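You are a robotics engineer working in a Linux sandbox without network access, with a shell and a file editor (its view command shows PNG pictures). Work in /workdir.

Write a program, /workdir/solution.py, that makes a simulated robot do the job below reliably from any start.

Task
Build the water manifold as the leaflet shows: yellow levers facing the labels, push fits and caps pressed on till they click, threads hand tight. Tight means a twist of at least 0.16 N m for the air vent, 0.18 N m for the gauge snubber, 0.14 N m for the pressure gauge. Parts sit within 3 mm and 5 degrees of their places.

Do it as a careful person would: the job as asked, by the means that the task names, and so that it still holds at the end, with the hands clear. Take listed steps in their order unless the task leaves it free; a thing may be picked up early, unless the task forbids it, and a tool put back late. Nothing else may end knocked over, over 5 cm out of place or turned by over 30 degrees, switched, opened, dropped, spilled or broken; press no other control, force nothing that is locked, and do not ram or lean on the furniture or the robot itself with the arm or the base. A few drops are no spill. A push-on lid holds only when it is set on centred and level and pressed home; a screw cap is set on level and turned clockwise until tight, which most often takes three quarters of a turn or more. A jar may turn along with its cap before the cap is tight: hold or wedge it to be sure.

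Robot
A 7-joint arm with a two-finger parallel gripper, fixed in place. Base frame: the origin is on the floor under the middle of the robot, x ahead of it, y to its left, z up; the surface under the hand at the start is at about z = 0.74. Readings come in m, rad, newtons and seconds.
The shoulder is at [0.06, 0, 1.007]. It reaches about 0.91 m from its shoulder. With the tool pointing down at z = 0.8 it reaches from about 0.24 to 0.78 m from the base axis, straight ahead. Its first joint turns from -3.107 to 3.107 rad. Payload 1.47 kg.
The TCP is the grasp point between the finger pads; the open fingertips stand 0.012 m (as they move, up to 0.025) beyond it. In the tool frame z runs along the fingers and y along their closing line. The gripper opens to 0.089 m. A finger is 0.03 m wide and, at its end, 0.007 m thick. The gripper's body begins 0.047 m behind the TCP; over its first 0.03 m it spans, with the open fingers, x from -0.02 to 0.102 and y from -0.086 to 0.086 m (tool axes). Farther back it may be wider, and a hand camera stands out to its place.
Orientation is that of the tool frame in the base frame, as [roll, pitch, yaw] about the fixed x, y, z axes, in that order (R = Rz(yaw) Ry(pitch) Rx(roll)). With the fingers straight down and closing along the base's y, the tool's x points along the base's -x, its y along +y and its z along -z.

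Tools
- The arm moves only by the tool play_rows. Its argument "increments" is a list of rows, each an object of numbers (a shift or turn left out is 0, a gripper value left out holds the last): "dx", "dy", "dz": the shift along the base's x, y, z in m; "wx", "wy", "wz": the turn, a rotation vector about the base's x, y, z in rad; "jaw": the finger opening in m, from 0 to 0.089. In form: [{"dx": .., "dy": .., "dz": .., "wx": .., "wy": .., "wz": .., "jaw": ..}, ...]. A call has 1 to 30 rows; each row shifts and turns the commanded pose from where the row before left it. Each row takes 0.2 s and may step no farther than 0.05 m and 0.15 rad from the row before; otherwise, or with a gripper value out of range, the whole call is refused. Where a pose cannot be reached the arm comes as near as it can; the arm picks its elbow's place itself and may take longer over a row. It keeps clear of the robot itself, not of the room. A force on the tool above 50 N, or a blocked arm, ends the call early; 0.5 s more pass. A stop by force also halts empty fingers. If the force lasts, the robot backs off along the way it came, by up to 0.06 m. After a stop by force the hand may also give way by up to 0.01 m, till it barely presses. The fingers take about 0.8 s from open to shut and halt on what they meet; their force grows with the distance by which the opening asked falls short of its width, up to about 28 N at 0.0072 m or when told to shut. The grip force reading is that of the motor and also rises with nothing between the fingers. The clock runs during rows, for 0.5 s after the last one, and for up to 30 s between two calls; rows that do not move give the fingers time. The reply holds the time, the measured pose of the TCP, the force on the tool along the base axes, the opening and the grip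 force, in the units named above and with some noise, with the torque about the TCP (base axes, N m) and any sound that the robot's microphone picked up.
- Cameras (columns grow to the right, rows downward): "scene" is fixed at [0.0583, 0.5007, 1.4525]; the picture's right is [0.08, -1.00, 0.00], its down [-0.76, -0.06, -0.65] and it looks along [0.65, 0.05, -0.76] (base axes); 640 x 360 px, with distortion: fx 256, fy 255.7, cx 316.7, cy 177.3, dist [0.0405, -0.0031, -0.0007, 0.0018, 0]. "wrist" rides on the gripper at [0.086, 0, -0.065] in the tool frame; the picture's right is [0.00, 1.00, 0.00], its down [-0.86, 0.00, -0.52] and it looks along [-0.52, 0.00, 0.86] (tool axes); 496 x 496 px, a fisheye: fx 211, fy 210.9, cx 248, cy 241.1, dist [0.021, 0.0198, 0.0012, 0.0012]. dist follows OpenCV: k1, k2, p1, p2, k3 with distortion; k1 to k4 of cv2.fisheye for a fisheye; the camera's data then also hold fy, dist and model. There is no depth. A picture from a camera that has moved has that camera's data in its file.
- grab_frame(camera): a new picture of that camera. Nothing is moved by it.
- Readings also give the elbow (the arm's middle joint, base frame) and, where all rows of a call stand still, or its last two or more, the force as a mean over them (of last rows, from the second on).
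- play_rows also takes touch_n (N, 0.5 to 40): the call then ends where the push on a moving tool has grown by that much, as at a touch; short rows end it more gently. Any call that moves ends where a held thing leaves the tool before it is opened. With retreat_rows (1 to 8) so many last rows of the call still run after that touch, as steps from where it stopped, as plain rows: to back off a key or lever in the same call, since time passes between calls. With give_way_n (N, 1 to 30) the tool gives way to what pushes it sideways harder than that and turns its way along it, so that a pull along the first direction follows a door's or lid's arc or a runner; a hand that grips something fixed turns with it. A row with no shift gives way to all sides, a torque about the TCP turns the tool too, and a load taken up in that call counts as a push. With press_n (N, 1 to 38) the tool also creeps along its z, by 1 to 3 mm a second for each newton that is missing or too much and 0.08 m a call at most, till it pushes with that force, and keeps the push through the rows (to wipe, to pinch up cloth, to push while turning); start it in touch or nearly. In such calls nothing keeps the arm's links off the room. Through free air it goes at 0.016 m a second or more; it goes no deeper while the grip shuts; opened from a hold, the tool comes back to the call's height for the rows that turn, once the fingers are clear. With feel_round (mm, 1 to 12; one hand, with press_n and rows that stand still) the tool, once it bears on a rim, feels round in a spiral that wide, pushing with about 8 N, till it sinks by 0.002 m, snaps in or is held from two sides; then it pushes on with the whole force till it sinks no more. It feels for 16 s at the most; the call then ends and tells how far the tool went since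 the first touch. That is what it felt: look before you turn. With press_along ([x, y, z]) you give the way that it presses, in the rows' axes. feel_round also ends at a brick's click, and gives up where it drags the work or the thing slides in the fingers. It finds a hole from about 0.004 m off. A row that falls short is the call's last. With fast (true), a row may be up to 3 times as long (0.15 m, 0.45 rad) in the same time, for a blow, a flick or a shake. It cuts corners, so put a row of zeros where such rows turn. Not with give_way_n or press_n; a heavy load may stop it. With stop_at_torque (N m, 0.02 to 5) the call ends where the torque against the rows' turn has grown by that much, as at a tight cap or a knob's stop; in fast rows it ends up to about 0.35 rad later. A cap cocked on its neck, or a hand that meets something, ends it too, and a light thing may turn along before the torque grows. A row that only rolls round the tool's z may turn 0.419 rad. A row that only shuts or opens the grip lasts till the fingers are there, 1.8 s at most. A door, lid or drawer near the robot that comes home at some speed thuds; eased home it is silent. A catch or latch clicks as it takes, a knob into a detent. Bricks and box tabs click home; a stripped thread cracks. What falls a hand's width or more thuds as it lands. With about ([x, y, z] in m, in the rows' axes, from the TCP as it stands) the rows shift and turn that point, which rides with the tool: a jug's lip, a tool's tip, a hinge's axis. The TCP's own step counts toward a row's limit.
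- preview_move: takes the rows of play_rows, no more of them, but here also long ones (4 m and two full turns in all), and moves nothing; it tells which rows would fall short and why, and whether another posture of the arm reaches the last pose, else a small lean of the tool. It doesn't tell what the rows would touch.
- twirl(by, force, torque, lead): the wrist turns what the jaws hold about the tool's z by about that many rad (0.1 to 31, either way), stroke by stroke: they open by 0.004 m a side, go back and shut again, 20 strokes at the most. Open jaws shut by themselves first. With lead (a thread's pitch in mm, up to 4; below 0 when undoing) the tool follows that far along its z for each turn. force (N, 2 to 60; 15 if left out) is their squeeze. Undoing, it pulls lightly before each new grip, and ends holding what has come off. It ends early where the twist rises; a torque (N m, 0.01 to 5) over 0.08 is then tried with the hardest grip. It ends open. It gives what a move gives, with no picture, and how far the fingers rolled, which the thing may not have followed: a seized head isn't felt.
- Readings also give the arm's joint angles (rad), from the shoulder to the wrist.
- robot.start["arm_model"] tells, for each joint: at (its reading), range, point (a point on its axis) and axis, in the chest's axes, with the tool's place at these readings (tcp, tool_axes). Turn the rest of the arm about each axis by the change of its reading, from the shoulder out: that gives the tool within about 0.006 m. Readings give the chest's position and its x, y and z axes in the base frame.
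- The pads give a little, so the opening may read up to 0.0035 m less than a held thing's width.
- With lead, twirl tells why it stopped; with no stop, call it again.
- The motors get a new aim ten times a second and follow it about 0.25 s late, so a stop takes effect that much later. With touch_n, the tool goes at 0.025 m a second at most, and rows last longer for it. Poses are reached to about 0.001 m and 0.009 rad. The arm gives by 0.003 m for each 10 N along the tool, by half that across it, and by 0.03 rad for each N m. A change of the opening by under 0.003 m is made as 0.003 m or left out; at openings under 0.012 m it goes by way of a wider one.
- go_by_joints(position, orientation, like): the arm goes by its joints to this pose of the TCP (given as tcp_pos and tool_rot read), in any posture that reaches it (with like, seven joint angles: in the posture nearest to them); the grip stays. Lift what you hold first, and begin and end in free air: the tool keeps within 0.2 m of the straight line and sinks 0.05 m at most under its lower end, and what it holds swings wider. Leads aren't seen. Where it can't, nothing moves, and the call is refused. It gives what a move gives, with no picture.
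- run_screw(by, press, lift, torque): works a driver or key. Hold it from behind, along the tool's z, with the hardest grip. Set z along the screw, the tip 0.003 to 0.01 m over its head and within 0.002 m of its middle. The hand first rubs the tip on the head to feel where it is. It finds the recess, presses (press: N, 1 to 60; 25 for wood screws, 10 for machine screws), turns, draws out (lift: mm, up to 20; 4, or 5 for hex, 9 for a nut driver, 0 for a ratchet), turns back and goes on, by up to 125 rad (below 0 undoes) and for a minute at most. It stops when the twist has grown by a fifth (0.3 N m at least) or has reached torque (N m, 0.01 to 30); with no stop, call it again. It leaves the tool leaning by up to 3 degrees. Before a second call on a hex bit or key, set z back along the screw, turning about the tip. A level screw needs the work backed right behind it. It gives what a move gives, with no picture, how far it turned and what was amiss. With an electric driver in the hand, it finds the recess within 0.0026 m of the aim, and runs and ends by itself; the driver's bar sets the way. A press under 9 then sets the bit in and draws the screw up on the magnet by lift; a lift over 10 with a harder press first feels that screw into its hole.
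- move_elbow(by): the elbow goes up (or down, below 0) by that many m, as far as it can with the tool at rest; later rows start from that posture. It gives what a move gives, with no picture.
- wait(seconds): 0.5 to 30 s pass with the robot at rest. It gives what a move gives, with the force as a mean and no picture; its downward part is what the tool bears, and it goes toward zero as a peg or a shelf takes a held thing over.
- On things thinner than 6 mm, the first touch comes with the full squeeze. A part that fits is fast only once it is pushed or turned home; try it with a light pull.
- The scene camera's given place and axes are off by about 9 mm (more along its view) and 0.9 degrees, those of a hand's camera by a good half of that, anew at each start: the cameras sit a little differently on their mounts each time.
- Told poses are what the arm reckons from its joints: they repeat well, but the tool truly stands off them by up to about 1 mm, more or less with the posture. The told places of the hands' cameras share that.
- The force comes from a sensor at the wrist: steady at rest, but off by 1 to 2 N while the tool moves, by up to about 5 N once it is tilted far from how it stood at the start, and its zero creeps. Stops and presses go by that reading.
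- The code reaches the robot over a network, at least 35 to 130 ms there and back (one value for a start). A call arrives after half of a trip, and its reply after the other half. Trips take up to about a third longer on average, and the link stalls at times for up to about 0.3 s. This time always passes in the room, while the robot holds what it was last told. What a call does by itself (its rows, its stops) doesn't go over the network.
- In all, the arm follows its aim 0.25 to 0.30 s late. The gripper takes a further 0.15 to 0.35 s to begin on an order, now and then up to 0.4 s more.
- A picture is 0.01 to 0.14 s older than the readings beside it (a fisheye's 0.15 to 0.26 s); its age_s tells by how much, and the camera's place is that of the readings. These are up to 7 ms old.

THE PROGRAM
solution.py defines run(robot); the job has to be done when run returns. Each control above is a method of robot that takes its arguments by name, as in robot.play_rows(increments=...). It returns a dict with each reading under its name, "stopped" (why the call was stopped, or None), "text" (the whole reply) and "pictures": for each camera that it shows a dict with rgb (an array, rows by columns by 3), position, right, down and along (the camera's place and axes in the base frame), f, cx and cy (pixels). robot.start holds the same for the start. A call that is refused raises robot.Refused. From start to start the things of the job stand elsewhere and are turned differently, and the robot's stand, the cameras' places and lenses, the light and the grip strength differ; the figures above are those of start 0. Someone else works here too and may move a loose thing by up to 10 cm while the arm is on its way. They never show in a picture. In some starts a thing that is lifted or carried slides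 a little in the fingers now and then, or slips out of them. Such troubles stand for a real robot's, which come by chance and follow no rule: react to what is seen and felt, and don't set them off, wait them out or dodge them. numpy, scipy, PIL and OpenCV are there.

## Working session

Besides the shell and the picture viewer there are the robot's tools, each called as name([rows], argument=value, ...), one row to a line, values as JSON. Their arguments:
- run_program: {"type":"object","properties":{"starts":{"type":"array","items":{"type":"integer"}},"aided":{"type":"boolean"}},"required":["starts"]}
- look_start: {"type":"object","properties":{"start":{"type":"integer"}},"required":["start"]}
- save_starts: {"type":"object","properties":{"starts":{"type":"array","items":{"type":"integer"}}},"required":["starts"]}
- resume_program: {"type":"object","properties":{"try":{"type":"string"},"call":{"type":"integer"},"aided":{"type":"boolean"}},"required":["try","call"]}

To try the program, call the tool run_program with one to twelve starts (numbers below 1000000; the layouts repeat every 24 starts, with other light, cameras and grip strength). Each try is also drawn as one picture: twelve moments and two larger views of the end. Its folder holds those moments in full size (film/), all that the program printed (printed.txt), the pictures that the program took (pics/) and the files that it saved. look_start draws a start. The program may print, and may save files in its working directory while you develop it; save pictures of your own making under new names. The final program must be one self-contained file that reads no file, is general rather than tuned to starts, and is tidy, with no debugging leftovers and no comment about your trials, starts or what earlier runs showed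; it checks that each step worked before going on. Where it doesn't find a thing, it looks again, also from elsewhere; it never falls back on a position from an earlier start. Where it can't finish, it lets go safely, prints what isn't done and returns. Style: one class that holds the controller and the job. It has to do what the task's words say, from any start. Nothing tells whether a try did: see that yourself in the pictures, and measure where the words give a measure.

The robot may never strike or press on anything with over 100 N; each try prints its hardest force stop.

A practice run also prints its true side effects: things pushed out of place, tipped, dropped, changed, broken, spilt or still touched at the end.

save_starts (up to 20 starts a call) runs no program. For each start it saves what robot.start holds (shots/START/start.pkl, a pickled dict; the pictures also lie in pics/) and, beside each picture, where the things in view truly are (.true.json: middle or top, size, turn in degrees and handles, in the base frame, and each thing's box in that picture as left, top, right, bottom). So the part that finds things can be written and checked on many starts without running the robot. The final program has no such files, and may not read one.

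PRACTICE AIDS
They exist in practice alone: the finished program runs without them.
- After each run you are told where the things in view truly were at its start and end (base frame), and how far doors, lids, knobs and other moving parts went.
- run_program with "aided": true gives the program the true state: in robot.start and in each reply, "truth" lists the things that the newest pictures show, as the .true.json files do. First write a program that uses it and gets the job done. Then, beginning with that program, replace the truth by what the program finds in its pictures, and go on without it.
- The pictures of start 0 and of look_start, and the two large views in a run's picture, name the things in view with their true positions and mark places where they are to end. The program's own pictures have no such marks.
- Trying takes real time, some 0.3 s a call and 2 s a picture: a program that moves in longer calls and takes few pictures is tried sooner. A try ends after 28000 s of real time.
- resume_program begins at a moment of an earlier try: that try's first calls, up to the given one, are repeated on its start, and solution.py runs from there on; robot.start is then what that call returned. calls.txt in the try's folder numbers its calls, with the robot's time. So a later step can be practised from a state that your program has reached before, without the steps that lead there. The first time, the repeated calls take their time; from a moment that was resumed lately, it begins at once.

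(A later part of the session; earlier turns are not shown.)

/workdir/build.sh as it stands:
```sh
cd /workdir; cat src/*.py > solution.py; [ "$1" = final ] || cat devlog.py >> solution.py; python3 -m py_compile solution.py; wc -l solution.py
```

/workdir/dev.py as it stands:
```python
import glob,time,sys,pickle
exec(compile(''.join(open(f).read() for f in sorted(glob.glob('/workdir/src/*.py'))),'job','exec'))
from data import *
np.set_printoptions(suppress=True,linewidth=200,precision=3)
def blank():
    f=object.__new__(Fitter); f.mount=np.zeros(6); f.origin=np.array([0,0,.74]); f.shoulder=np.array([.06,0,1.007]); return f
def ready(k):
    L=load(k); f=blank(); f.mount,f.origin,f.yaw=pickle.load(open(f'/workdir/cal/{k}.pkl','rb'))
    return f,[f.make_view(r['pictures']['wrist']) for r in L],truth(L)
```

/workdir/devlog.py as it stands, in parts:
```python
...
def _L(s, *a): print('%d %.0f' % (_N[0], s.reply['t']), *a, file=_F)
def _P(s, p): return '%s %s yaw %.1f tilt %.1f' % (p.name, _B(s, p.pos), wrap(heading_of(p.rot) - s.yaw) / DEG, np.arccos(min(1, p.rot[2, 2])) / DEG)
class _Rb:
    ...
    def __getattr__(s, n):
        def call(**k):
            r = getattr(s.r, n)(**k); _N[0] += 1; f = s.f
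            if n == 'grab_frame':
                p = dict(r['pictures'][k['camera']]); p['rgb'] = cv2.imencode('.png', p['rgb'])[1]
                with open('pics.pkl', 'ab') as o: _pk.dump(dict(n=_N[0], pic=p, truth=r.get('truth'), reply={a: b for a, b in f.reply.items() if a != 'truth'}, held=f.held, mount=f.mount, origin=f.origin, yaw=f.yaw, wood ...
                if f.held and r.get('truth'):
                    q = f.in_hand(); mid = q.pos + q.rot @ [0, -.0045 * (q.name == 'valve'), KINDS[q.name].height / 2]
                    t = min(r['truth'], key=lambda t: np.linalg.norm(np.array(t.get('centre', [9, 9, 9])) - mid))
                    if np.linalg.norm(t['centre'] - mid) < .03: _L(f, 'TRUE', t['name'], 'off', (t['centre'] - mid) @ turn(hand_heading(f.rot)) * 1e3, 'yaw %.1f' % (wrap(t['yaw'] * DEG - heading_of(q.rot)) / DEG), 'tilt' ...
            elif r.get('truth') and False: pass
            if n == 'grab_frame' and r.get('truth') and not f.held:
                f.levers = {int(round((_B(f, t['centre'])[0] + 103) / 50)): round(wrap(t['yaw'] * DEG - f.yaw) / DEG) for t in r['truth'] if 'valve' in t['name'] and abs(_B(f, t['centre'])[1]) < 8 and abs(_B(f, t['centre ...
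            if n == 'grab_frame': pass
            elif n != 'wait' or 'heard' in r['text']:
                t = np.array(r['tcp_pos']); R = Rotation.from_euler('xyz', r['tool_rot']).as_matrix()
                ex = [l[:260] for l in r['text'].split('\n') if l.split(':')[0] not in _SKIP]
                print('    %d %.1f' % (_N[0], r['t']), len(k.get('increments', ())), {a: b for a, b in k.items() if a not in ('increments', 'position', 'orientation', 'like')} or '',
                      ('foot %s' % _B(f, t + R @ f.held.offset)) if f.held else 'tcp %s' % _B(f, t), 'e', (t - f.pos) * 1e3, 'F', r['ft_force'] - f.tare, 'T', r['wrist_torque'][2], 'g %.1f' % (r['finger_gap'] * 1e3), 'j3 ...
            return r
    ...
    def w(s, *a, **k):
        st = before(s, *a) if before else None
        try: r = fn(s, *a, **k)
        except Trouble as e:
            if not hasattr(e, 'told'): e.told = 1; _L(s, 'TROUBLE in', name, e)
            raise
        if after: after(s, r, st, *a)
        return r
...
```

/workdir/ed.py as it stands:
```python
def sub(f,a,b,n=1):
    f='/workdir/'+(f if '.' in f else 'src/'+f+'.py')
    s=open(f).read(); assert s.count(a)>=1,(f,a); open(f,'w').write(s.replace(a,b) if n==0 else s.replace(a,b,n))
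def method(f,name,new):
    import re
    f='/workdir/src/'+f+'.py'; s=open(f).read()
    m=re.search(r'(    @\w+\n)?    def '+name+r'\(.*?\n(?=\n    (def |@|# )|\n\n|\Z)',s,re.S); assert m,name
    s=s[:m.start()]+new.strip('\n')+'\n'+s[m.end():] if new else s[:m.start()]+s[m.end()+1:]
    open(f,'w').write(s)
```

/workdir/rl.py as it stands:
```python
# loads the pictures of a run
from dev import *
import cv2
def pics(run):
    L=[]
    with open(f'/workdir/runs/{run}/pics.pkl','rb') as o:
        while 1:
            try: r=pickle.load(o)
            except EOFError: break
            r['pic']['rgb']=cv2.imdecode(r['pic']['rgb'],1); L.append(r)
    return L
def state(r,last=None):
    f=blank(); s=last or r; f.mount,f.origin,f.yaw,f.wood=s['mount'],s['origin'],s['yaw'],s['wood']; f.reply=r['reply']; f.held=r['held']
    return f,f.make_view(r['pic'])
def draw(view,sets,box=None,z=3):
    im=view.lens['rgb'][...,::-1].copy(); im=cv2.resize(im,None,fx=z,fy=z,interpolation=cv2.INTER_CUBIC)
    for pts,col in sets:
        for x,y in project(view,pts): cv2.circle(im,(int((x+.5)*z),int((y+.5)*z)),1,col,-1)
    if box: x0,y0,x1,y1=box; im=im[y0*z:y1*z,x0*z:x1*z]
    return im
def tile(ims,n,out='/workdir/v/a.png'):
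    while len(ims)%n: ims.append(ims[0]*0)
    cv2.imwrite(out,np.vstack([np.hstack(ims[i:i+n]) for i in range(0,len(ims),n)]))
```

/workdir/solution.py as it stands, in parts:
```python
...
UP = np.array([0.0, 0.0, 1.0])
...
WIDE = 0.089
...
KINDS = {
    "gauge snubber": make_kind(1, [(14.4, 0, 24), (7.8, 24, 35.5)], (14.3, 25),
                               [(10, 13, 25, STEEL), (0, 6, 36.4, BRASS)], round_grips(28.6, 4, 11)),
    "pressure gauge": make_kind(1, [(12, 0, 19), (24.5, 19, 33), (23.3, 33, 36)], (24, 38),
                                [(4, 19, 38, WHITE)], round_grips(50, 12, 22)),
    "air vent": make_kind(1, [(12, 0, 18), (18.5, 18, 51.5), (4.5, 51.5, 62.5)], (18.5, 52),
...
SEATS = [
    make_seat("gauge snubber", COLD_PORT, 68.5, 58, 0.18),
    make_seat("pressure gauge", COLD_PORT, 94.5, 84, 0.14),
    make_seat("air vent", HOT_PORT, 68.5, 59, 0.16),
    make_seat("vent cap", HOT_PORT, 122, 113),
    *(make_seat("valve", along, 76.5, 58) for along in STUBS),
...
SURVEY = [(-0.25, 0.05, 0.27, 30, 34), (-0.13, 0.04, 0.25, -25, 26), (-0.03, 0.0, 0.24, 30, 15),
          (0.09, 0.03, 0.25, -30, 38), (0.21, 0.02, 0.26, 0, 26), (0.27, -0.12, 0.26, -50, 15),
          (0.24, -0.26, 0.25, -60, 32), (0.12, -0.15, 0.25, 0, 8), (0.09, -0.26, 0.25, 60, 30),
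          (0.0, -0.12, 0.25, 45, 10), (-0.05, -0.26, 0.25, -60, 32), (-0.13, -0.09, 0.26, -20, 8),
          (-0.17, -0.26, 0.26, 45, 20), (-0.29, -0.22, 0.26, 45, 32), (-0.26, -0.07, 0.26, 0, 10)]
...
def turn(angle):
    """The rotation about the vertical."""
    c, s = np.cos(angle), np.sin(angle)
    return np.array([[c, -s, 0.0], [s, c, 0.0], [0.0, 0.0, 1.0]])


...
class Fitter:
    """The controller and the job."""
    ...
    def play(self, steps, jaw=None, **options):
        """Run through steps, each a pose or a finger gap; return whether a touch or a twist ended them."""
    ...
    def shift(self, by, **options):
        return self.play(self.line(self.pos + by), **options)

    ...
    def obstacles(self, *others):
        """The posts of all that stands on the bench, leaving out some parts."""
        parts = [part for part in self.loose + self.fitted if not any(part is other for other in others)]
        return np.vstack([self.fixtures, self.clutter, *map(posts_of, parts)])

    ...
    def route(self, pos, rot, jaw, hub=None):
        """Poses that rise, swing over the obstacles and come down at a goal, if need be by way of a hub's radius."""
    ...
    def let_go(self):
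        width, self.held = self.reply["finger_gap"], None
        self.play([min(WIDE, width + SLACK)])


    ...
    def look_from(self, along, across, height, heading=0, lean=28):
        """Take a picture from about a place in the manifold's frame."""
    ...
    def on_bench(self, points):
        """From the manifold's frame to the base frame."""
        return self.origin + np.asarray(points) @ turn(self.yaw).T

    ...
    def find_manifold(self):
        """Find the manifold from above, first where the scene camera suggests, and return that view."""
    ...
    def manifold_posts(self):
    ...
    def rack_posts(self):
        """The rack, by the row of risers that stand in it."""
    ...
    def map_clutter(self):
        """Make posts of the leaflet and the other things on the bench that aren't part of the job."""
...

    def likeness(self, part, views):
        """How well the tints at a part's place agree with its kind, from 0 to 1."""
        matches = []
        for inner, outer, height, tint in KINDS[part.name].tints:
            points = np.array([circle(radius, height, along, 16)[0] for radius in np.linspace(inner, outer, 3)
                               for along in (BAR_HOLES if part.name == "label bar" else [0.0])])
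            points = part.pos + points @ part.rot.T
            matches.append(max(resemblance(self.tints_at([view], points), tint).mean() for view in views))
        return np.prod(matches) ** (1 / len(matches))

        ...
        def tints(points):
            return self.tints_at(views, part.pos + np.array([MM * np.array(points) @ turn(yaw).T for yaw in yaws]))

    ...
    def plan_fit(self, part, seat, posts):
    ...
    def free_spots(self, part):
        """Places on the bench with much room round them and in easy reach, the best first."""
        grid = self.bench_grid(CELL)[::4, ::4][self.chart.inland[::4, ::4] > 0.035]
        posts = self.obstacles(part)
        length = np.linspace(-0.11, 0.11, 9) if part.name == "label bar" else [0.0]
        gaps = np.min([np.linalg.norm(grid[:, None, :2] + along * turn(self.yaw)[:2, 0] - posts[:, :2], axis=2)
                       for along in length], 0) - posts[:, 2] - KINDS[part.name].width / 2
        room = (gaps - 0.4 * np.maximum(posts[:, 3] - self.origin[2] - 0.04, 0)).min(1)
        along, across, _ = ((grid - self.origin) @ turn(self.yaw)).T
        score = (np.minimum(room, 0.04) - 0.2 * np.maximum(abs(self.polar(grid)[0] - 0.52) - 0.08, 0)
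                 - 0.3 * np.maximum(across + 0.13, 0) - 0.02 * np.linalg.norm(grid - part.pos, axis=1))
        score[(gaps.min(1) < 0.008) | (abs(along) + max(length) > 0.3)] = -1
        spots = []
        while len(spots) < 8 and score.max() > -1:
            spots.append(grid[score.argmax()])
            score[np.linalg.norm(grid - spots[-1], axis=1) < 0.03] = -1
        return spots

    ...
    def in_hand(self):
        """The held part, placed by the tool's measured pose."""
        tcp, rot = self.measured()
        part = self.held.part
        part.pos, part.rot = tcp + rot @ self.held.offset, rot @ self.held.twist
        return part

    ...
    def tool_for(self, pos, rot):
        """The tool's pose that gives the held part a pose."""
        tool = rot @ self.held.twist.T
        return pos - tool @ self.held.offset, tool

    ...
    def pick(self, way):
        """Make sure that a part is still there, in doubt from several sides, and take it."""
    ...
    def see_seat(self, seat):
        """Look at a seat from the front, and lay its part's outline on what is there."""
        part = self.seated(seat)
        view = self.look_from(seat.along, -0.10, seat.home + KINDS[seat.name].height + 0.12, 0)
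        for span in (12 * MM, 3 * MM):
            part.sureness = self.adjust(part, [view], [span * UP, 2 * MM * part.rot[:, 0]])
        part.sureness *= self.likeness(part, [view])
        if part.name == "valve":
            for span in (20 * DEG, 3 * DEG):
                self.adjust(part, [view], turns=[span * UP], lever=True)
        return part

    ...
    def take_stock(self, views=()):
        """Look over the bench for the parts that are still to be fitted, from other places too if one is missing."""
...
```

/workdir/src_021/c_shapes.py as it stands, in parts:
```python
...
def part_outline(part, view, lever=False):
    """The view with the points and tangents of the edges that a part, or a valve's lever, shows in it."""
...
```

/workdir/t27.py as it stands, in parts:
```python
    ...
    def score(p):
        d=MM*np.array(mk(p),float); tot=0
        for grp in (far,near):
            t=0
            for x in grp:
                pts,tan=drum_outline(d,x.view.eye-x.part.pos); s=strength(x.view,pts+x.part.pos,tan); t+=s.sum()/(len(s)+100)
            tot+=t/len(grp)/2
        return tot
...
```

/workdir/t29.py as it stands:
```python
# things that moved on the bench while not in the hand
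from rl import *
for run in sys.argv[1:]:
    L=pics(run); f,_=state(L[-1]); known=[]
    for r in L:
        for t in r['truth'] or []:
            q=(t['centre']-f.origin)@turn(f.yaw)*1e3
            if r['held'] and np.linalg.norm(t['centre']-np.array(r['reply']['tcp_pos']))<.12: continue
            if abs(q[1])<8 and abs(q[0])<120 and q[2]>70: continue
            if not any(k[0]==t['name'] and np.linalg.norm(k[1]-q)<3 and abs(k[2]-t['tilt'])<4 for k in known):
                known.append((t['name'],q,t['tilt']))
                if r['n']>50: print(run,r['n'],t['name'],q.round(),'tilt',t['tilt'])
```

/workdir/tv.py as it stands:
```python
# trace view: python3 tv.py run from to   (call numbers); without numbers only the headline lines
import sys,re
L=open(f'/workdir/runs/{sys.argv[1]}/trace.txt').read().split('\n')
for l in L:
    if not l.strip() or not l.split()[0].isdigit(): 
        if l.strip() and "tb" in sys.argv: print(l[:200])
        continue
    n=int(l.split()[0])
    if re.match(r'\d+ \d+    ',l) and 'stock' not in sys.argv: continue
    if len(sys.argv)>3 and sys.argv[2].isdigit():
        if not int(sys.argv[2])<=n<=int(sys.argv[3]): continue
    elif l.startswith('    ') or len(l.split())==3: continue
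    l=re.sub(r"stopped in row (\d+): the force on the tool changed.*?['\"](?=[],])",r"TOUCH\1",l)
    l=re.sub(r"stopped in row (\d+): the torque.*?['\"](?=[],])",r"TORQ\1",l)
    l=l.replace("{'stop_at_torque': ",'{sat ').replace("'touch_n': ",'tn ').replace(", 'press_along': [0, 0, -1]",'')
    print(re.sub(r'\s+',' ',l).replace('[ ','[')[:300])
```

View /workdir/runs/022_start48/film.png

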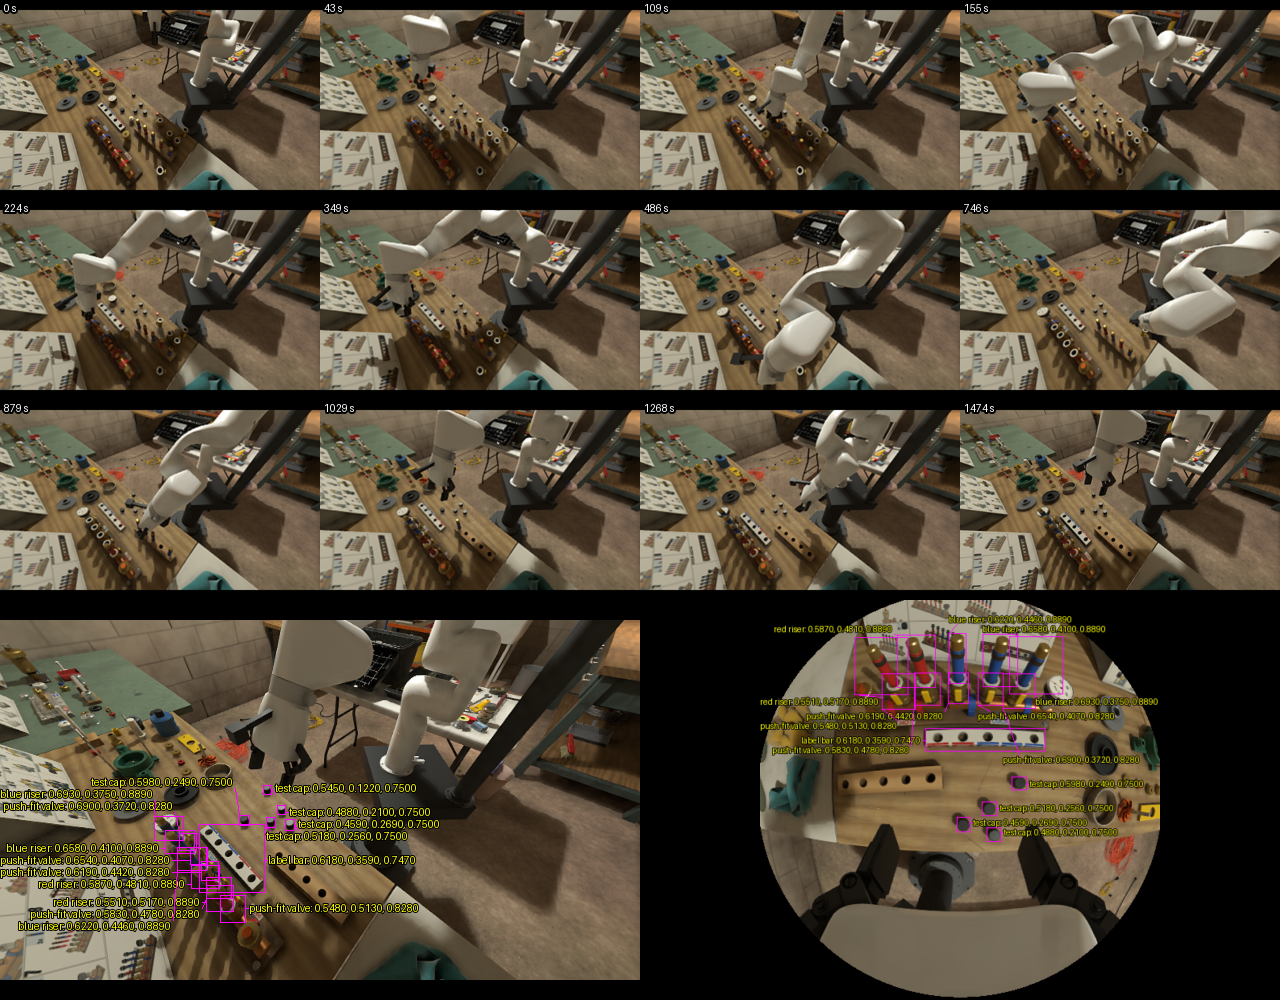

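```bash
cd /workdir; python3 tv.py 022_start48 648 710 stock| grep -v "^ [67][0-9][0-9] .* tcp .*g 88" | cut -c1-190 | head -30; python3 tv.py 022_start58 102 107 | cut -c1-170; python3 t29.py 022_start48 022_start58 | head; echo; python3 tv.py 022_start55 602 656 | cut -c1-160 | awk 'NR<12 || NR%2==0' | head -45
```

```text
648 1106 INSPECT ('valve [97.5 0. 56.7] yaw 0.4 tilt 0.0', 'rise -1.3', '0.02') clicked True [(0, -1), (1, 0), (2, -1), (3, 0), (4, 0)]
648 1106 MOVE fit label bar [136.7 -90.5 0. ] yaw -0.1 tilt 0.0 > [-3. -0. 118.] lean 0 h 3 ahead 0 flat 1 head -90 cost 10.7
648 1106 pick
651 1112 LOCATE label bar 0.34 [-0.4 0.9 0. ]
 652 1114.1 3 tcp [137.1 -90.5 94.5] e [0.3 -0.2 -55.8] F [-0.1 0.2 0. ] T -0.01 g 42.1 j3 -1.0 
 653 1117.5 2 {tn 5} tcp [137.5 -89.6 37.7] e [1.2 0.1 -56.3] F [0.1 -0.3 0.5] T -0.01 g 42.5 j3 -0.9 ["TOUCH2]
653 1118 TROUBLE in pick the hand met something on its way to the label bar
653 1118 recover
 654 1118.2 1 tcp [137.6 -89.1 37.8] e [1.6 0.4 0.1] F [-0.7 0.4 0.7] T 0.01 g 42.5 j3 -0.9 
 655 1119.0 1 tcp [138.1 -89.2 37.9] e [0.7 -0.1 0.2] F [-0.5 0.2 0.1] T 0.0 g 42.5 j3 -0.9 
 656 1120.3 1 tcp [138.1 -89.2 37.8] e [0.3 -0.4 -0. ] F [-0.5 0.2 0. ] T -0.01 g 52.3 j3 -0.9 
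 657 1124.1 2 {tn 15} tcp [138. -88.6 117.5] e [0.7 0.1 79.7] F [-0.3 0.4 -0.1] T -0.01 g 52.3 j3 -1.0 
 658 1125.7 2 tcp [138.1 -89.1 184. ] e [0.4 -0.4 66.2] F [-0.3 0.3 -0.1] T -0.01 g 51.9 j3 -1.0 
661 1131 INSPECT ('label bar [-2.8 -0. 104.2] yaw 0.0 tilt 0.0', 'rise -13.8', '0.02') clicked True 
682 1162 straighten
708 1203 STOCK 6 origin [624. 442.6 740. ] yaw 315.02 mount [1.5 3. -3.3 0.2 0.7 1.9]
708 1203 label bar [55.1 -64.8 0. ] yaw 1.2 tilt 0.0 0.35
708 1203 test cap [68.7 -261.1 0. ] yaw 45.0 tilt 0.0 0.34
708 1203 test cap [6.4 -239.8 0. ] yaw 45.0 tilt 0.0 0.34
708 1203 test cap [57.2 -207.5 0. ] yaw 45.0 tilt 0.0 0.32
708 1203 test cap [118.7 -156.2 0. ] yaw 45.0 tilt 0.0 0.32
708 1203 test cap [170.4 -283.3 0. ] yaw 45.0 tilt 0.0 0.31
708 1203 TROUBLE in next_move there is no label bar within grasp
708 1203 recover
 104 245.1 8 tcp [351.8 -268.2 100.8] e [16. -107.1 -16.3] F [0.1 -0.2 0.9] T 0.01 g 88.5 j3 0.6 
106 246 LOCATE pressure gauge 0.00 [2.7 6.4 0. ]
106 246 TROUBLE in pick the pressure gauge isn't where it was
106 246 recover
 107 247.1 1 tcp [351.9 -268.3 100.8] e [-0.4 -0.2 0.1] F [0.2 -0.2 0.8] T 0.01 g 88.5 j3 0.6 
022_start48 661 label bar [ 55. -63.   7.] tilt 0
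022_start58 697 label bar [ -43. -251.    7.] tilt 0

602 1044 INSPECT ('valve [97.4 0. 56.6] yaw 1.5 tilt 0.0', 'rise -1.4', '0.03') clicked True [(0, -1), (1, -1), (2, 0), (3, -1), (4, 1)]
602 1044 MOVE aside label bar [148.9 -75.1 0. ] yaw 6.2 tilt 0.0 > [140. -104. 0.] lean 0 h 3 ahead 0 flat 1 head -84 cost 4.6
602 1044 pick
 603 1050.5 17 tcp [238.3 -65.6 85. ] e [156.4 -43.4 -53.9] F [-0.2 -0.2 0.7] T -0.02 g 88.7 j3 -0.7 
605 1052 LOCATE label bar 0.17 [0.6 0.6 0. ]
 606 1053.6 2 tcp [238. -65.8 84.6] e [-0.5 0. 0.3] F [0. 0.2 0.2] T -0.01 g 42.3 j3 -0.7 
 607 1056.4 2 {tn 5} tcp [238.7 -66. 27. ] e [-0.1 -0.6 -57.3] F [-0.1 0.2 0.2] T 0.0 g 42.3 j3 -0.7 
 608 1058.2 1 tcp [238.8 -65.8 27.2] e [0.1 -0.5 -0.4] F [-0.1 -0.4 0.5] T 0.01 g 31.9 j3 -0.7 
 609 1059.5 3 foot [148.3 -75.3 28.4] e [-0.1 0.1 27.7] F [-0.3 -0.3 -0.7] T -0.01 g 31.9 j3 -0.7 
609 1060 put_down
 610 1061.6 7 foot [140.3 -104.4 66.3] e [-32.7 -21.9 37.9] F [-0.4 0.2 -0.6] T -0.01 g 31.9 j3 -0.8 
612 1063 TRUE label bar off [0.4 0.6 0. ] yaw -0.3 tilt 0
 613 1063.5 1 foot [140.1 -104.2 66. ] e [0.3 0.1 -0. ] F [-0.1 0.1 0. ] T -0.01 g 31.9 j3 -0.8 
 615 1067.8 1 {tn 4} foot [140.6 -104.1 -0.5] e [0.7 -0.2 -4.3] F [-0.1 0. 1.3] T -0.02 g 31.9 j3 -0.7 ["TOUCH1]
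 617 1069.8 1 tcp [231.1 -103.7 26.9] e [0.1 0. -0. ] F [0. -0.2 0.8] T -0.01 g 41.5 j3 -0.7 
617 1070 pick
 619 1074.8 5 tcp [175.6 -104.1 122.6] e [-39.4 39. 18.8] F [0.1 -0.2 0.9] T -0.01 g 88.7 j3 -0.8 
 622 1077.6 2 tcp [175.9 -103.9 85.3] e [0.1 -0.1 -37.7] F [-0.3 -0.2 0.9] T -0.01 g 42.0 j3 -0.8 
 624 1081.7 1 tcp [175.7 -104.2 28.6] e [-0.3 -0.2 -0. ] F [-0.1 -0.1 1.6] T -0.03 g 31.9 j3 -0.7 
625 1083 put_down
628 1086 TRUE label bar off [-0.3 -0.2 0.3] yaw -0.3 tilt 0
 629 1086.6 1 foot [140.1 -104.1 65.6] e [0.1 0. -0.4] F [0. -0.2 0.3] T -0.01 g 31.9 j3 -0.8 
 631 1090.9 1 {tn 4} foot [141.2 -103.4 -0.1] e [1.3 -0.3 -4.4] F [0.2 -0.1 0.8] T -0.01 g 31.9 j3 -0.7 ["TOUCH1]
 633 1093.1 1 tcp [176.5 -103.1 28.6] e [0.5 -0.1 -0. ] F [-0.3 0.1 0.7] T -0.01 g 41.5 j3 -0.7 
633 1093 pick
 635 1097.0 4 tcp [141.5 -102.9 122.8] e [-24.2 24.8 -0.2] F [-0.3 -0.3 0.9] T 0.0 g 88.7 j3 -0.9 
 638 1099.8 2 tcp [142.3 -103.4 85.2] e [0.2 -0.6 -37.8] F [-0.1 0.1 0.9] T 0.0 g 42.0 j3 -0.8 
 640 1101.3 1 tcp [141.5 -102.7 85.2] e [0.3 0. -0.8] F [-0.1 0. 0.8] T -0.01 g 42.0 j3 -0.8 
 642 1105.4 1 tcp [141.4 -103.9 28.5] e [-0.5 -0.4 -0.2] F [-0.5 0. 1.4] T 0.04 g 31.9 j3 -0.7 
 644 1110.0 13 foot [-2.9 -0.1 229.7] e [-29.4 175.2 201.5] F [0.2 -0.2 0.2] T -0.01 g 31.9 j3 -0.8 
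646 1111 HOLD label bar str None foot fw 0.2 up 0.1 tilt 0.0 yaw 0.0
 648 1113.6 1 {tn 4} foot [-3.3 0.3 203.6] e [-0. 0.4 -26.4] F [0. 0.1 0.5] T 0.0 g 31.9 j3 -0.8 
649 1115 ENTERED calls 6 [0.2 0.4 -21.6]
 650 1117.8 10 {tn 6} foot [-2.7 0. 128.5] e [0.2 -0.2 -50.1] F [-0.1 0. 0.1] T -0.01 g 31.9 j3 -0.8 
 652 1119.8 1 tcp [-2.9 0.1 156.9] e [0.1 0. -0.1] F [0. -0.1 0.7] T 0.0 g 41.5 j3 -0.8 
 654 1125.8 16 tcp [-3.1 -145.7 153.6] e [-103.1 -102.9 -46.6] F [-0.1 0.1 1.1] T -0.03 g 88.4 j3 -1.0 
656 1127 TROUBLE in finish the label bar isn't to be seen on its seat
```

```bash
cd /workdir; python3 - <<'E'
from ed import *
sub('devlog.py',"(t - f.pos) * 1e3,","(t - f.pos - sum(np.array([w.get(a, 0) for a in ('dx', 'dy', 'dz')]) for w in k.get('increments', ()))) * 1e3,")
sub('g_parts','''    def likeness(self, part, views):
        """How well the tints at a part's place agree with its kind, from 0 to 1."""
        matches = []
        for inner, outer, height, tint in KINDS[part.name].tints:''','''    def likeness(self, part, views, rings=None):
        """How well the tints at a part's place agree with its kind, or with its first few rings, from 0 to 1."""
        matches = []
        for inner, outer, height, tint in KINDS[part.name].tints[:rings]:''')
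sub('i_job','self.likeness(part, [view])','self.likeness(part, [view], 1 if part.name == "label bar" else None)')
sub('h_plan','''(abs(along) + max(length) > 0.3)] = -1
''','''(abs(along) + max(length) > 0.3)] = -1
        score[np.linalg.norm(grid - part.pos, axis=1) < 0.02] = -1
''')
E
cat > t34.py <<'E'
from rl import *
for run,ns in (('022_start48',(661,715)),('022_start55',(656,663)),('022_start56',(660,)),('022_start57',(599,)),('022_start58',(714,)),('022_start59',(628,635))):
    for r in pics(run):
        if r['n'] in ns:
            f,v=state(r); f.look_from=lambda *a:v
            p=f.see_seat(SEATS[14]); print(run,r['n'],round(p.sureness,3),((p.pos-f.origin)@turn(f.yaw)*1e3).round(1))
E
python3 t34.py
cat > devdrop.py <<'E'


def run(robot):
    rb = _Rb(robot); f = rb.f = Fitter(rb); rng = np.random.default_rng(int(abs(robot.start['tcp_pos'][1]) * 1e4))
    f.take_stock([f.find_manifold()]); f.fixtures = np.vstack([f.manifold_posts(), f.rack_posts()]); f.map_clutter()
    for k in (4, 15, 9, 0, 3, 7, 18, 12, 2, 1, 16, 14):
        seat = SEATS[k]
        try:
            ways = [w for p in f.loose if p.name == seat.name and (w := f.plan_fit(p, seat, f.obstacles(p)))]
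            if not ways: continue
            way = ways[rng.integers(len(ways))]; f.pick(way)
            poses = f.route(*f.tool_for(f.on_bench([seat.along, 0, seat.entry + .03]), way.rot), 0.0)
            m = 1 + rng.integers(len(poses)); f.play(poses[:m]); _L(f, 'DROP', m, len(poses), _P(f, f.in_hand())); f.let_go(); f.shift(0.05 * UP)
        except Trouble as e:
            _L(f, 'skip', e); f.held = None; f.play([WIDE]); f.shift(0.08 * UP)
    _L(f, 'SURVEY')
    for aside, turned in ((0.0, 0), (0.04, -35)):
        for x, y, z, heading, lean in SURVEY[::-1 if turned else 1]: f.look_from(x + aside, y + aside, z, heading + turned * np.sign(heading or 1), lean)
    f.look_from(0, -0.16, 0.34, 0)
E
sh build.sh; cat devdrop.py >> solution.py
```

```text
022_start48 661 0.059 [ -2.8  -0.  104.2]
022_start48 715 0.055 [ -2.7  -0.  104.3]
022_start55 656 0.115 [ -2.8   0.  116.5]
022_start55 663 0.118 [ -2.9   0.  116.5]
022_start56 660 0.113 [ -2.5   0.  118.3]
022_start57 599 0.109 [ -3.9   0.  117.6]
022_start58 714 0.091 [ -3.8  -0.  117.9]
022_start59 628 0.111 [ -1.8  -0.  114.2]
022_start59 635 0.116 [ -1.7  -0.  114.2]
1527 solution.py
```

```bash
cd /workdir; cat > t35.py <<'E'
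from rl import *
ims=[]
for run,ns in (('022_start48',(661,)),('022_start58',(714,)),('022_start59',(628,)),('022_start55',(656,))):
    for r in pics(run):
        if r['n'] in ns:
            f,v=state(r); f.look_from=lambda *a:v
            p=f.see_seat(SEATS[14]); ims.append(draw(v,[(part_outline(p,v)[1][::2],(0,255,0))] if len(ims)%2==0 else [],(80,30,416,270),2))
tile(ims,2)
E
python3 t35.py
```

```text
(no output)
```

View /workdir/v/a.png

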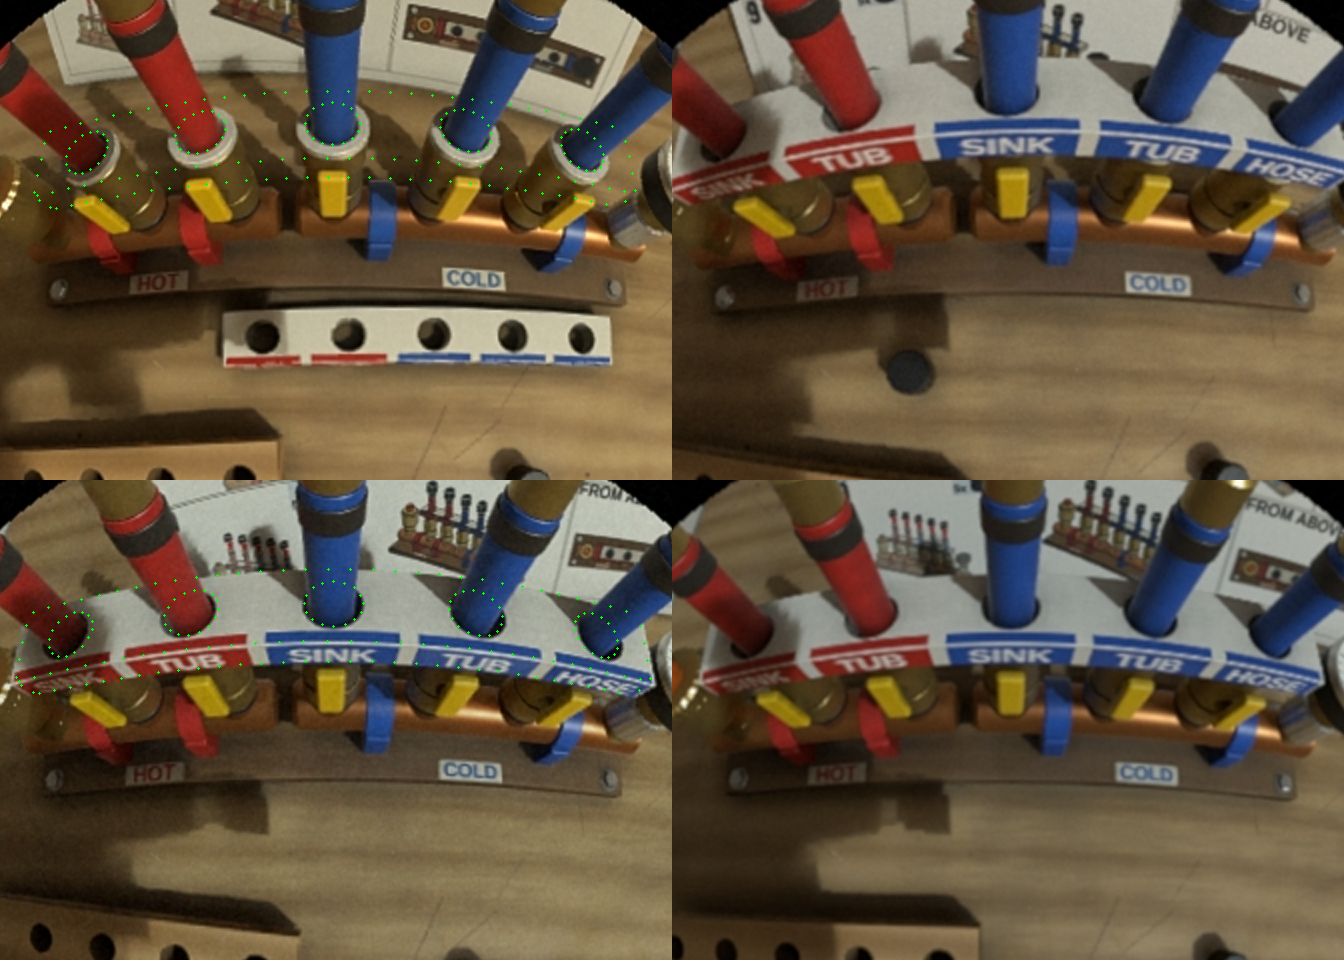

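run_program(starts=[73,74,75,76,77,78], aided=true)

```text
start 73: the program ran to its end; ended at 540 s after 309 calls; force stops 0; side effects: mf cap2 on the floor; picture: runs/023_start73/film.png
truly, at the start (base frame, m): label bar middle [0.535, 0.194, 0.747], turned -45.0 degrees; push-fit valve middle [0.13, 0.375, 0.77], turned -73.0 degrees; red riser middle [0.218, 0.423, 0.799], turned -44.0 degrees; test cap middle [0.458, 0.161, 0.75], turned 89.0 degrees; push-fit valve middle [0.395, 0.347, 0.77], turned -168.0 degrees; red riser middle [0.287, 0.357, 0.799], turned -44.0 degrees; test cap middle [0.379, 0.115, 0.75], turned -103.0 degrees; push-fit valve middle [0.39, 0.254, 0.77], turned 171.0 degrees; blue riser middle [0.183, 0.457, 0.799], turned -44.0 degrees; test cap middle [0.694, 0.244, 0.75], turned -175.0 degrees; push-fit valve middle [0.294, 0.26, 0.77], turned 3.0 degrees; blue riser middle [0.322, 0.323, 0.799], turned -44.0 degrees; test cap middle [0.357, 0.169, 0.75], turned -135.0 degrees; push-fit valve middle [0.291, 0.536, 0.77], turned 53.0 degrees; blue riser middle [0.252, 0.39, 0.799], turned -44.0 degrees; test cap middle [0.498, 0.126, 0.75], turned 84.0 degrees
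truly, at the end (base frame, m): label bar middle [0.532, 0.19, 0.747], turned -43.0 degrees; push-fit valve middle [0.145, 0.425, 0.752], turned 135.0 degrees; red riser middle [0.222, 0.428, 0.799], turned -46.0 degrees; test cap middle [0.458, 0.161, 0.75], turned 89.0 degrees; push-fit valve middle [0.395, 0.347, 0.77], turned -172.0 degrees; red riser middle [0.289, 0.359, 0.799], turned -46.0 degrees; test cap middle [0.379, 0.115, 0.75], turned -103.0 degrees; push-fit valve middle [0.39, 0.254, 0.77], turned 171.0 degrees; blue riser middle [0.189, 0.463, 0.799], turned -46.0 degrees; push-fit valve middle [0.294, 0.26, 0.77], turned 3.0 degrees; blue riser middle [0.355, 0.302, 0.749], turned -20.0 degrees; test cap middle [0.276, 0.297, 0.753], turned 162.0 degrees; push-fit valve middle [0.29, 0.54, 0.77], turned 51.0 degrees; blue riser middle [0.255, 0.393, 0.799], turned -46.0 degrees; test cap middle [0.429, 0.245, 0.752], turned 59.0 degrees; air vent middle [0.377, 0.851, 0.759], turned 98.0 degrees

start 74: the program ran to its end; ended at 482 s after 285 calls; force stops 0; side effects: mf vent on the floor; picture: runs/023_start74/film.png
truly, at the start (base frame, m): label bar middle [0.515, 0.515, 0.747], turned 0.0 degrees; push-fit valve middle [0.348, 0.389, 0.77], turned -171.0 degrees; red riser middle [0.186, 0.474, 0.799], turned 1.0 degrees; test cap middle [0.432, 0.332, 0.75], turned 180.0 degrees; push-fit valve middle [0.181, 0.763, 0.77], turned -122.0 degrees; red riser middle [0.282, 0.476, 0.799], turned 1.0 degrees; test cap middle [0.207, 0.541, 0.75], turned 101.0 degrees; push-fit valve middle [0.262, 0.385, 0.77], turned -166.0 degrees; blue riser middle [0.138, 0.472, 0.799], turned 1.0 degrees; test cap middle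 [0.468, 0.398, 0.75], turned 98.0 degrees; push-fit valve middle [0.079, 0.4, 0.77], turned -49.0 degrees; blue riser middle [0.33, 0.477, 0.799], turned 1.0 degrees; test cap middle [0.646, 0.378, 0.75], turned -42.0 degrees; push-fit valve middle [0.34, 0.54, 0.77], turned 39.0 degrees; blue riser middle [0.234, 0.475, 0.799], turned 1.0 degrees; test cap middle [0.512, 0.337, 0.75], turned 65.0 degrees
truly, at the end (base frame, m): label bar middle [0.489, 0.536, 0.747], turned 0.0 degrees; push-fit valve middle [0.313, 0.366, 0.752], turned -32.0 degrees; red riser middle [0.193, 0.482, 0.799], turned 13.0 degrees; test cap middle [0.374, 0.474, 0.75], turned 161.0 degrees; push-fit valve middle [0.181, 0.763, 0.77], turned -122.0 degrees; red riser middle [0.283, 0.478, 0.799], turned 1.0 degrees; test cap middle [0.207, 0.541, 0.75], turned 101.0 degrees; push-fit valve middle [0.262, 0.385, 0.77], turned -166.0 degrees; blue riser middle [0.139, 0.473, 0.799], turned 13.0 degrees; test cap middle [0.442, 0.465, 0.75], turned 101.0 degrees; push-fit valve middle [0.079, 0.4, 0.77], turned -49.0 degrees; blue riser middle [0.331, 0.479, 0.799], turned 0.0 degrees; test cap middle [0.646, 0.378, 0.75], turned -42.0 degrees; push-fit valve middle [0.284, 0.528, 0.752], turned -84.0 degrees; blue riser middle [0.235, 0.476, 0.799], turned 2.0 degrees; test cap middle [0.437, 0.534, 0.763], turned 102.0 degrees

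start 75: the program ran to its end; ended at 506 s after 301 calls; force stops 0; side effects: none; picture: runs/023_start75/film.png
truly, at the start (base frame, m): label bar middle [0.524, 0.229, 0.747], turned -41.0 degrees; push-fit valve middle [0.371, 0.401, 0.77], turned -6.0 degrees; red riser middle [0.249, 0.403, 0.799], turned -42.0 degrees; test cap middle [0.197, 0.369, 0.75], turned 133.0 degrees; push-fit valve middle [0.295, 0.543, 0.77], turned -146.0 degrees; red riser middle [0.32, 0.339, 0.799], turned -42.0 degrees; test cap middle [0.196, 0.297, 0.75], turned -22.0 degrees; push-fit valve middle [0.325, 0.205, 0.77], turned 11.0 degrees; blue riser middle [0.213, 0.435, 0.799], turned -42.0 degrees; test cap middle [0.363, 0.089, 0.75], turned -71.0 degrees; push-fit valve middle [0.367, 0.153, 0.77], turned 54.0 degrees; blue riser middle [0.356, 0.307, 0.799], turned -42.0 degrees; test cap middle [0.41, 0.059, 0.75], turned 131.0 degrees; push-fit valve middle [0.383, 0.234, 0.77], turned -17.0 degrees; blue riser middle [0.284, 0.371, 0.799], turned -42.0 degrees; test cap middle [0.498, 0.142, 0.75], turned 62.0 degrees
truly, at the end (base frame, m): label bar middle [0.52, 0.223, 0.747], turned -46.0 degrees; push-fit valve middle [0.393, 0.359, 0.752], turned -11.0 degrees; red riser middle [0.462, 0.307, 0.762], turned -16.0 degrees; test cap middle [0.197, 0.369, 0.75], turned 133.0 degrees; push-fit valve middle [0.295, 0.543, 0.77], turned -146.0 degrees; red riser middle [0.318, 0.336, 0.799], turned -43.0 degrees; test cap middle [0.091, 0.487, 0.753], turned -73.0 degrees; push-fit valve middle [0.253, 0.267, 0.752], turned -160.0 degrees; blue riser middle [0.212, 0.435, 0.799], turned -43.0 degrees; test cap middle [0.279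, 0.167, 0.75], turned -73.0 degrees; push-fit valve middle [0.367, 0.153, 0.77], turned 54.0 degrees; blue riser middle [0.353, 0.303, 0.799], turned -43.0 degrees; test cap middle [0.41, 0.059, 0.75], turned 131.0 degrees; push-fit valve middle [0.383, 0.234, 0.77], turned -17.0 degrees; blue riser middle [0.283, 0.369, 0.799], turned -43.0 degrees; test cap middle [0.498, 0.143, 0.75], turned 63.0 degrees

start 76: the program ran to its end; ended at 526 s after 302 calls; force stops 0; side effects: none; picture: runs/023_start76/film.png
truly, at the start (base frame, m): label bar middle [0.554, 0.369, 0.747], turned 131.0 degrees; push-fit valve middle [0.205, 0.546, 0.77], turned 165.0 degrees; red riser middle [0.273, 0.589, 0.799], turned -45.0 degrees; test cap middle [0.337, 0.396, 0.75], turned 67.0 degrees; push-fit valve middle [0.454, 0.719, 0.77], turned -151.0 degrees; red riser middle [0.341, 0.521, 0.799], turned -45.0 degrees; test cap middle [0.449, 0.479, 0.75], turned -47.0 degrees; push-fit valve middle [0.176, 0.493, 0.77], turned 38.0 degrees; blue riser middle [0.239, 0.623, 0.799], turned -45.0 degrees; test cap middle [0.409, 0.541, 0.75], turned 121.0 degrees; push-fit valve middle [0.287, 0.448, 0.77], turned 58.0 degrees; blue riser middle [0.375, 0.487, 0.799], turned -45.0 degrees; test cap middle [0.495, 0.347, 0.75], turned -27.0 degrees; push-fit valve middle [0.32, 0.686, 0.77], turned -65.0 degrees; blue riser middle [0.307, 0.555, 0.799], turned -45.0 degrees; test cap middle [0.494, 0.28, 0.75], turned -40.0 degrees
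truly, at the end (base frame, m): label bar middle [0.557, 0.386, 0.767], turned 104.0 degrees; push-fit valve middle [0.221, 0.57, 0.767], turned 163.0 degrees; red riser middle [0.274, 0.589, 0.799], turned -45.0 degrees; test cap middle [0.337, 0.396, 0.75], turned 67.0 degrees; push-fit valve middle [0.454, 0.719, 0.77], turned -151.0 degrees; red riser middle [0.378, 0.558, 0.767], turned -75.0 degrees; test cap middle [0.444, 0.471, 0.75], turned -62.0 degrees; push-fit valve middle [0.497, 0.484, 0.752], turned 55.0 degrees; blue riser middle [0.314, 0.64, 0.749], turned -125.0 degrees; test cap middle [0.395, 0.439, 0.75], turned 73.0 degrees; push-fit valve middle [0.287, 0.448, 0.77], turned 58.0 degrees; blue riser middle [0.375, 0.487, 0.799], turned -45.0 degrees; test cap middle [0.485, 0.32, 0.75], turned -49.0 degrees; push-fit valve middle [0.32, 0.686, 0.77], turned -65.0 degrees; blue riser middle [0.307, 0.555, 0.799], turned -45.0 degrees; test cap middle [0.598, 0.793, 0.75], turned 84.0 degrees

start 77: the program ran to its end; ended at 512 s after 297 calls; force stops 0; side effects: none; picture: runs/023_start77/film.png
truly, at the start (base frame, m): label bar middle [0.546, 0.276, 0.747], turned -43.0 degrees; push-fit valve middle [0.407, 0.278, 0.77], turned -5.0 degrees; red riser middle [0.247, 0.477, 0.799], turned -44.0 degrees; test cap middle [0.341, 0.466, 0.75], turned -40.0 degrees; push-fit valve middle [0.31, 0.507, 0.77], turned -140.0 degrees; red riser middle [0.316, 0.411, 0.799], turned -44.0 degrees; test cap middle [0.23, 0.333, 0.75], turned -139.0 degrees; push-fit valve middle [0.436, 0.656, 0.77], turned -172.0 degrees; blue riser middle [0.212, 0.51, 0.799], turned -44.0 degrees; test cap middle [0.4, 0.144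, 0.75], turned 164.0 degrees; push-fit valve middle [0.197, 0.374, 0.77], turned 20.0 degrees; blue riser middle [0.351, 0.378, 0.799], turned -44.0 degrees; test cap middle [0.352, 0.24, 0.75], turned 162.0 degrees; push-fit valve middle [0.436, 0.572, 0.77], turned -47.0 degrees; blue riser middle [0.282, 0.444, 0.799], turned -44.0 degrees; test cap middle [0.561, 0.147, 0.75], turned 165.0 degrees
truly, at the end (base frame, m): label bar middle [0.439, 0.372, 0.747], turned -55.0 degrees; push-fit valve middle [0.405, 0.278, 0.77], turned 0.0 degrees; red riser middle [0.245, 0.476, 0.799], turned -45.0 degrees; test cap middle [0.321, 0.463, 0.753], turned -45.0 degrees; push-fit valve middle [0.31, 0.507, 0.77], turned -140.0 degrees; red riser middle [0.527, 0.543, 0.749], turned -119.0 degrees; test cap middle [0.23, 0.333, 0.75], turned -139.0 degrees; push-fit valve middle [0.423, 0.597, 0.758], turned 3.0 degrees; blue riser middle [0.211, 0.51, 0.799], turned -45.0 degrees; test cap middle [0.4, 0.144, 0.75], turned 164.0 degrees; push-fit valve middle [0.197, 0.374, 0.77], turned 20.0 degrees; blue riser middle [0.347, 0.374, 0.799], turned -56.0 degrees; test cap middle [0.352, 0.24, 0.75], turned 162.0 degrees; push-fit valve middle [0.503, 0.586, 0.752], turned -114.0 degrees; blue riser middle [0.28, 0.443, 0.799], turned -44.0 degrees; test cap middle [0.509, 0.331, 0.753], turned 128.0 degrees

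start 78: the program ran to its end; ended at 508 s after 293 calls; force stops 0; side effects: mf cap1 on the floor; picture: runs/023_start78/film.png
truly, at the start (base frame, m): label bar middle [0.632, -0.233, 0.747], turned -82.0 degrees; push-fit valve middle [0.45, -0.136, 0.77], turned 63.0 degrees; red riser middle [0.549, 0.14, 0.799], turned -86.0 degrees; test cap middle [0.476, 0.153, 0.75], turned -63.0 degrees; push-fit valve middle [0.617, 0.146, 0.77], turned -160.0 degrees; red riser middle [0.555, 0.044, 0.799], turned -86.0 degrees; test cap middle [0.546, -0.101, 0.75], turned 65.0 degrees; push-fit valve middle [0.676, 0.208, 0.77], turned 95.0 degrees; blue riser middle [0.546, 0.188, 0.799], turned -86.0 degrees; test cap middle [0.489, -0.188, 0.75], turned -111.0 degrees; push-fit valve middle [0.423, 0.126, 0.77], turned -23.0 degrees; blue riser middle [0.558, -0.004, 0.799], turned -86.0 degrees; test cap middle [0.469, -0.351, 0.75], turned -161.0 degrees; push-fit valve middle [0.624, 0.011, 0.77], turned -69.0 degrees; blue riser middle [0.552, 0.092, 0.799], turned -86.0 degrees; test cap middle [0.553, -0.197, 0.75], turned -175.0 degrees
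truly, at the end (base frame, m): label bar middle [0.63, -0.233, 0.747], turned -82.0 degrees; push-fit valve middle [0.45, -0.136, 0.77], turned 63.0 degrees; red riser middle [0.548, 0.143, 0.799], turned -86.0 degrees; test cap middle [0.482, 0.155, 0.75], turned -63.0 degrees; push-fit valve middle [0.603, 0.179, 0.752], turned -173.0 degrees; red riser middle [0.623, 0.078, 0.748], turned 122.0 degrees; push-fit valve middle [0.6, 0.114, 0.752], turned 45.0 degrees; blue riser middle [0.544, 0.191, 0.799], turned -86.0 degrees; test cap middle [0.485, -0.293, 0.75], turned -106.0 degrees; push-fit valve middle [0.424, 0.168, 0.752], turned 178.0 degrees; blue riser middle [0.558, -0.001, 0.799], turned -86.0 degrees; test cap middle [0.602, -0.096, 0.753], turned 15.0 degrees; push-fit valve middle [0.624, 0.011, 0.77], turned -69.0 degrees; blue riser middle [0.551, 0.095, 0.799], turned -86.0 degrees; test cap middle [0.553, -0.197, 0.75], turned -175.0 degrees; air vent middle [0.795, 0.075, 0.758], turned 98.0 degrees
```

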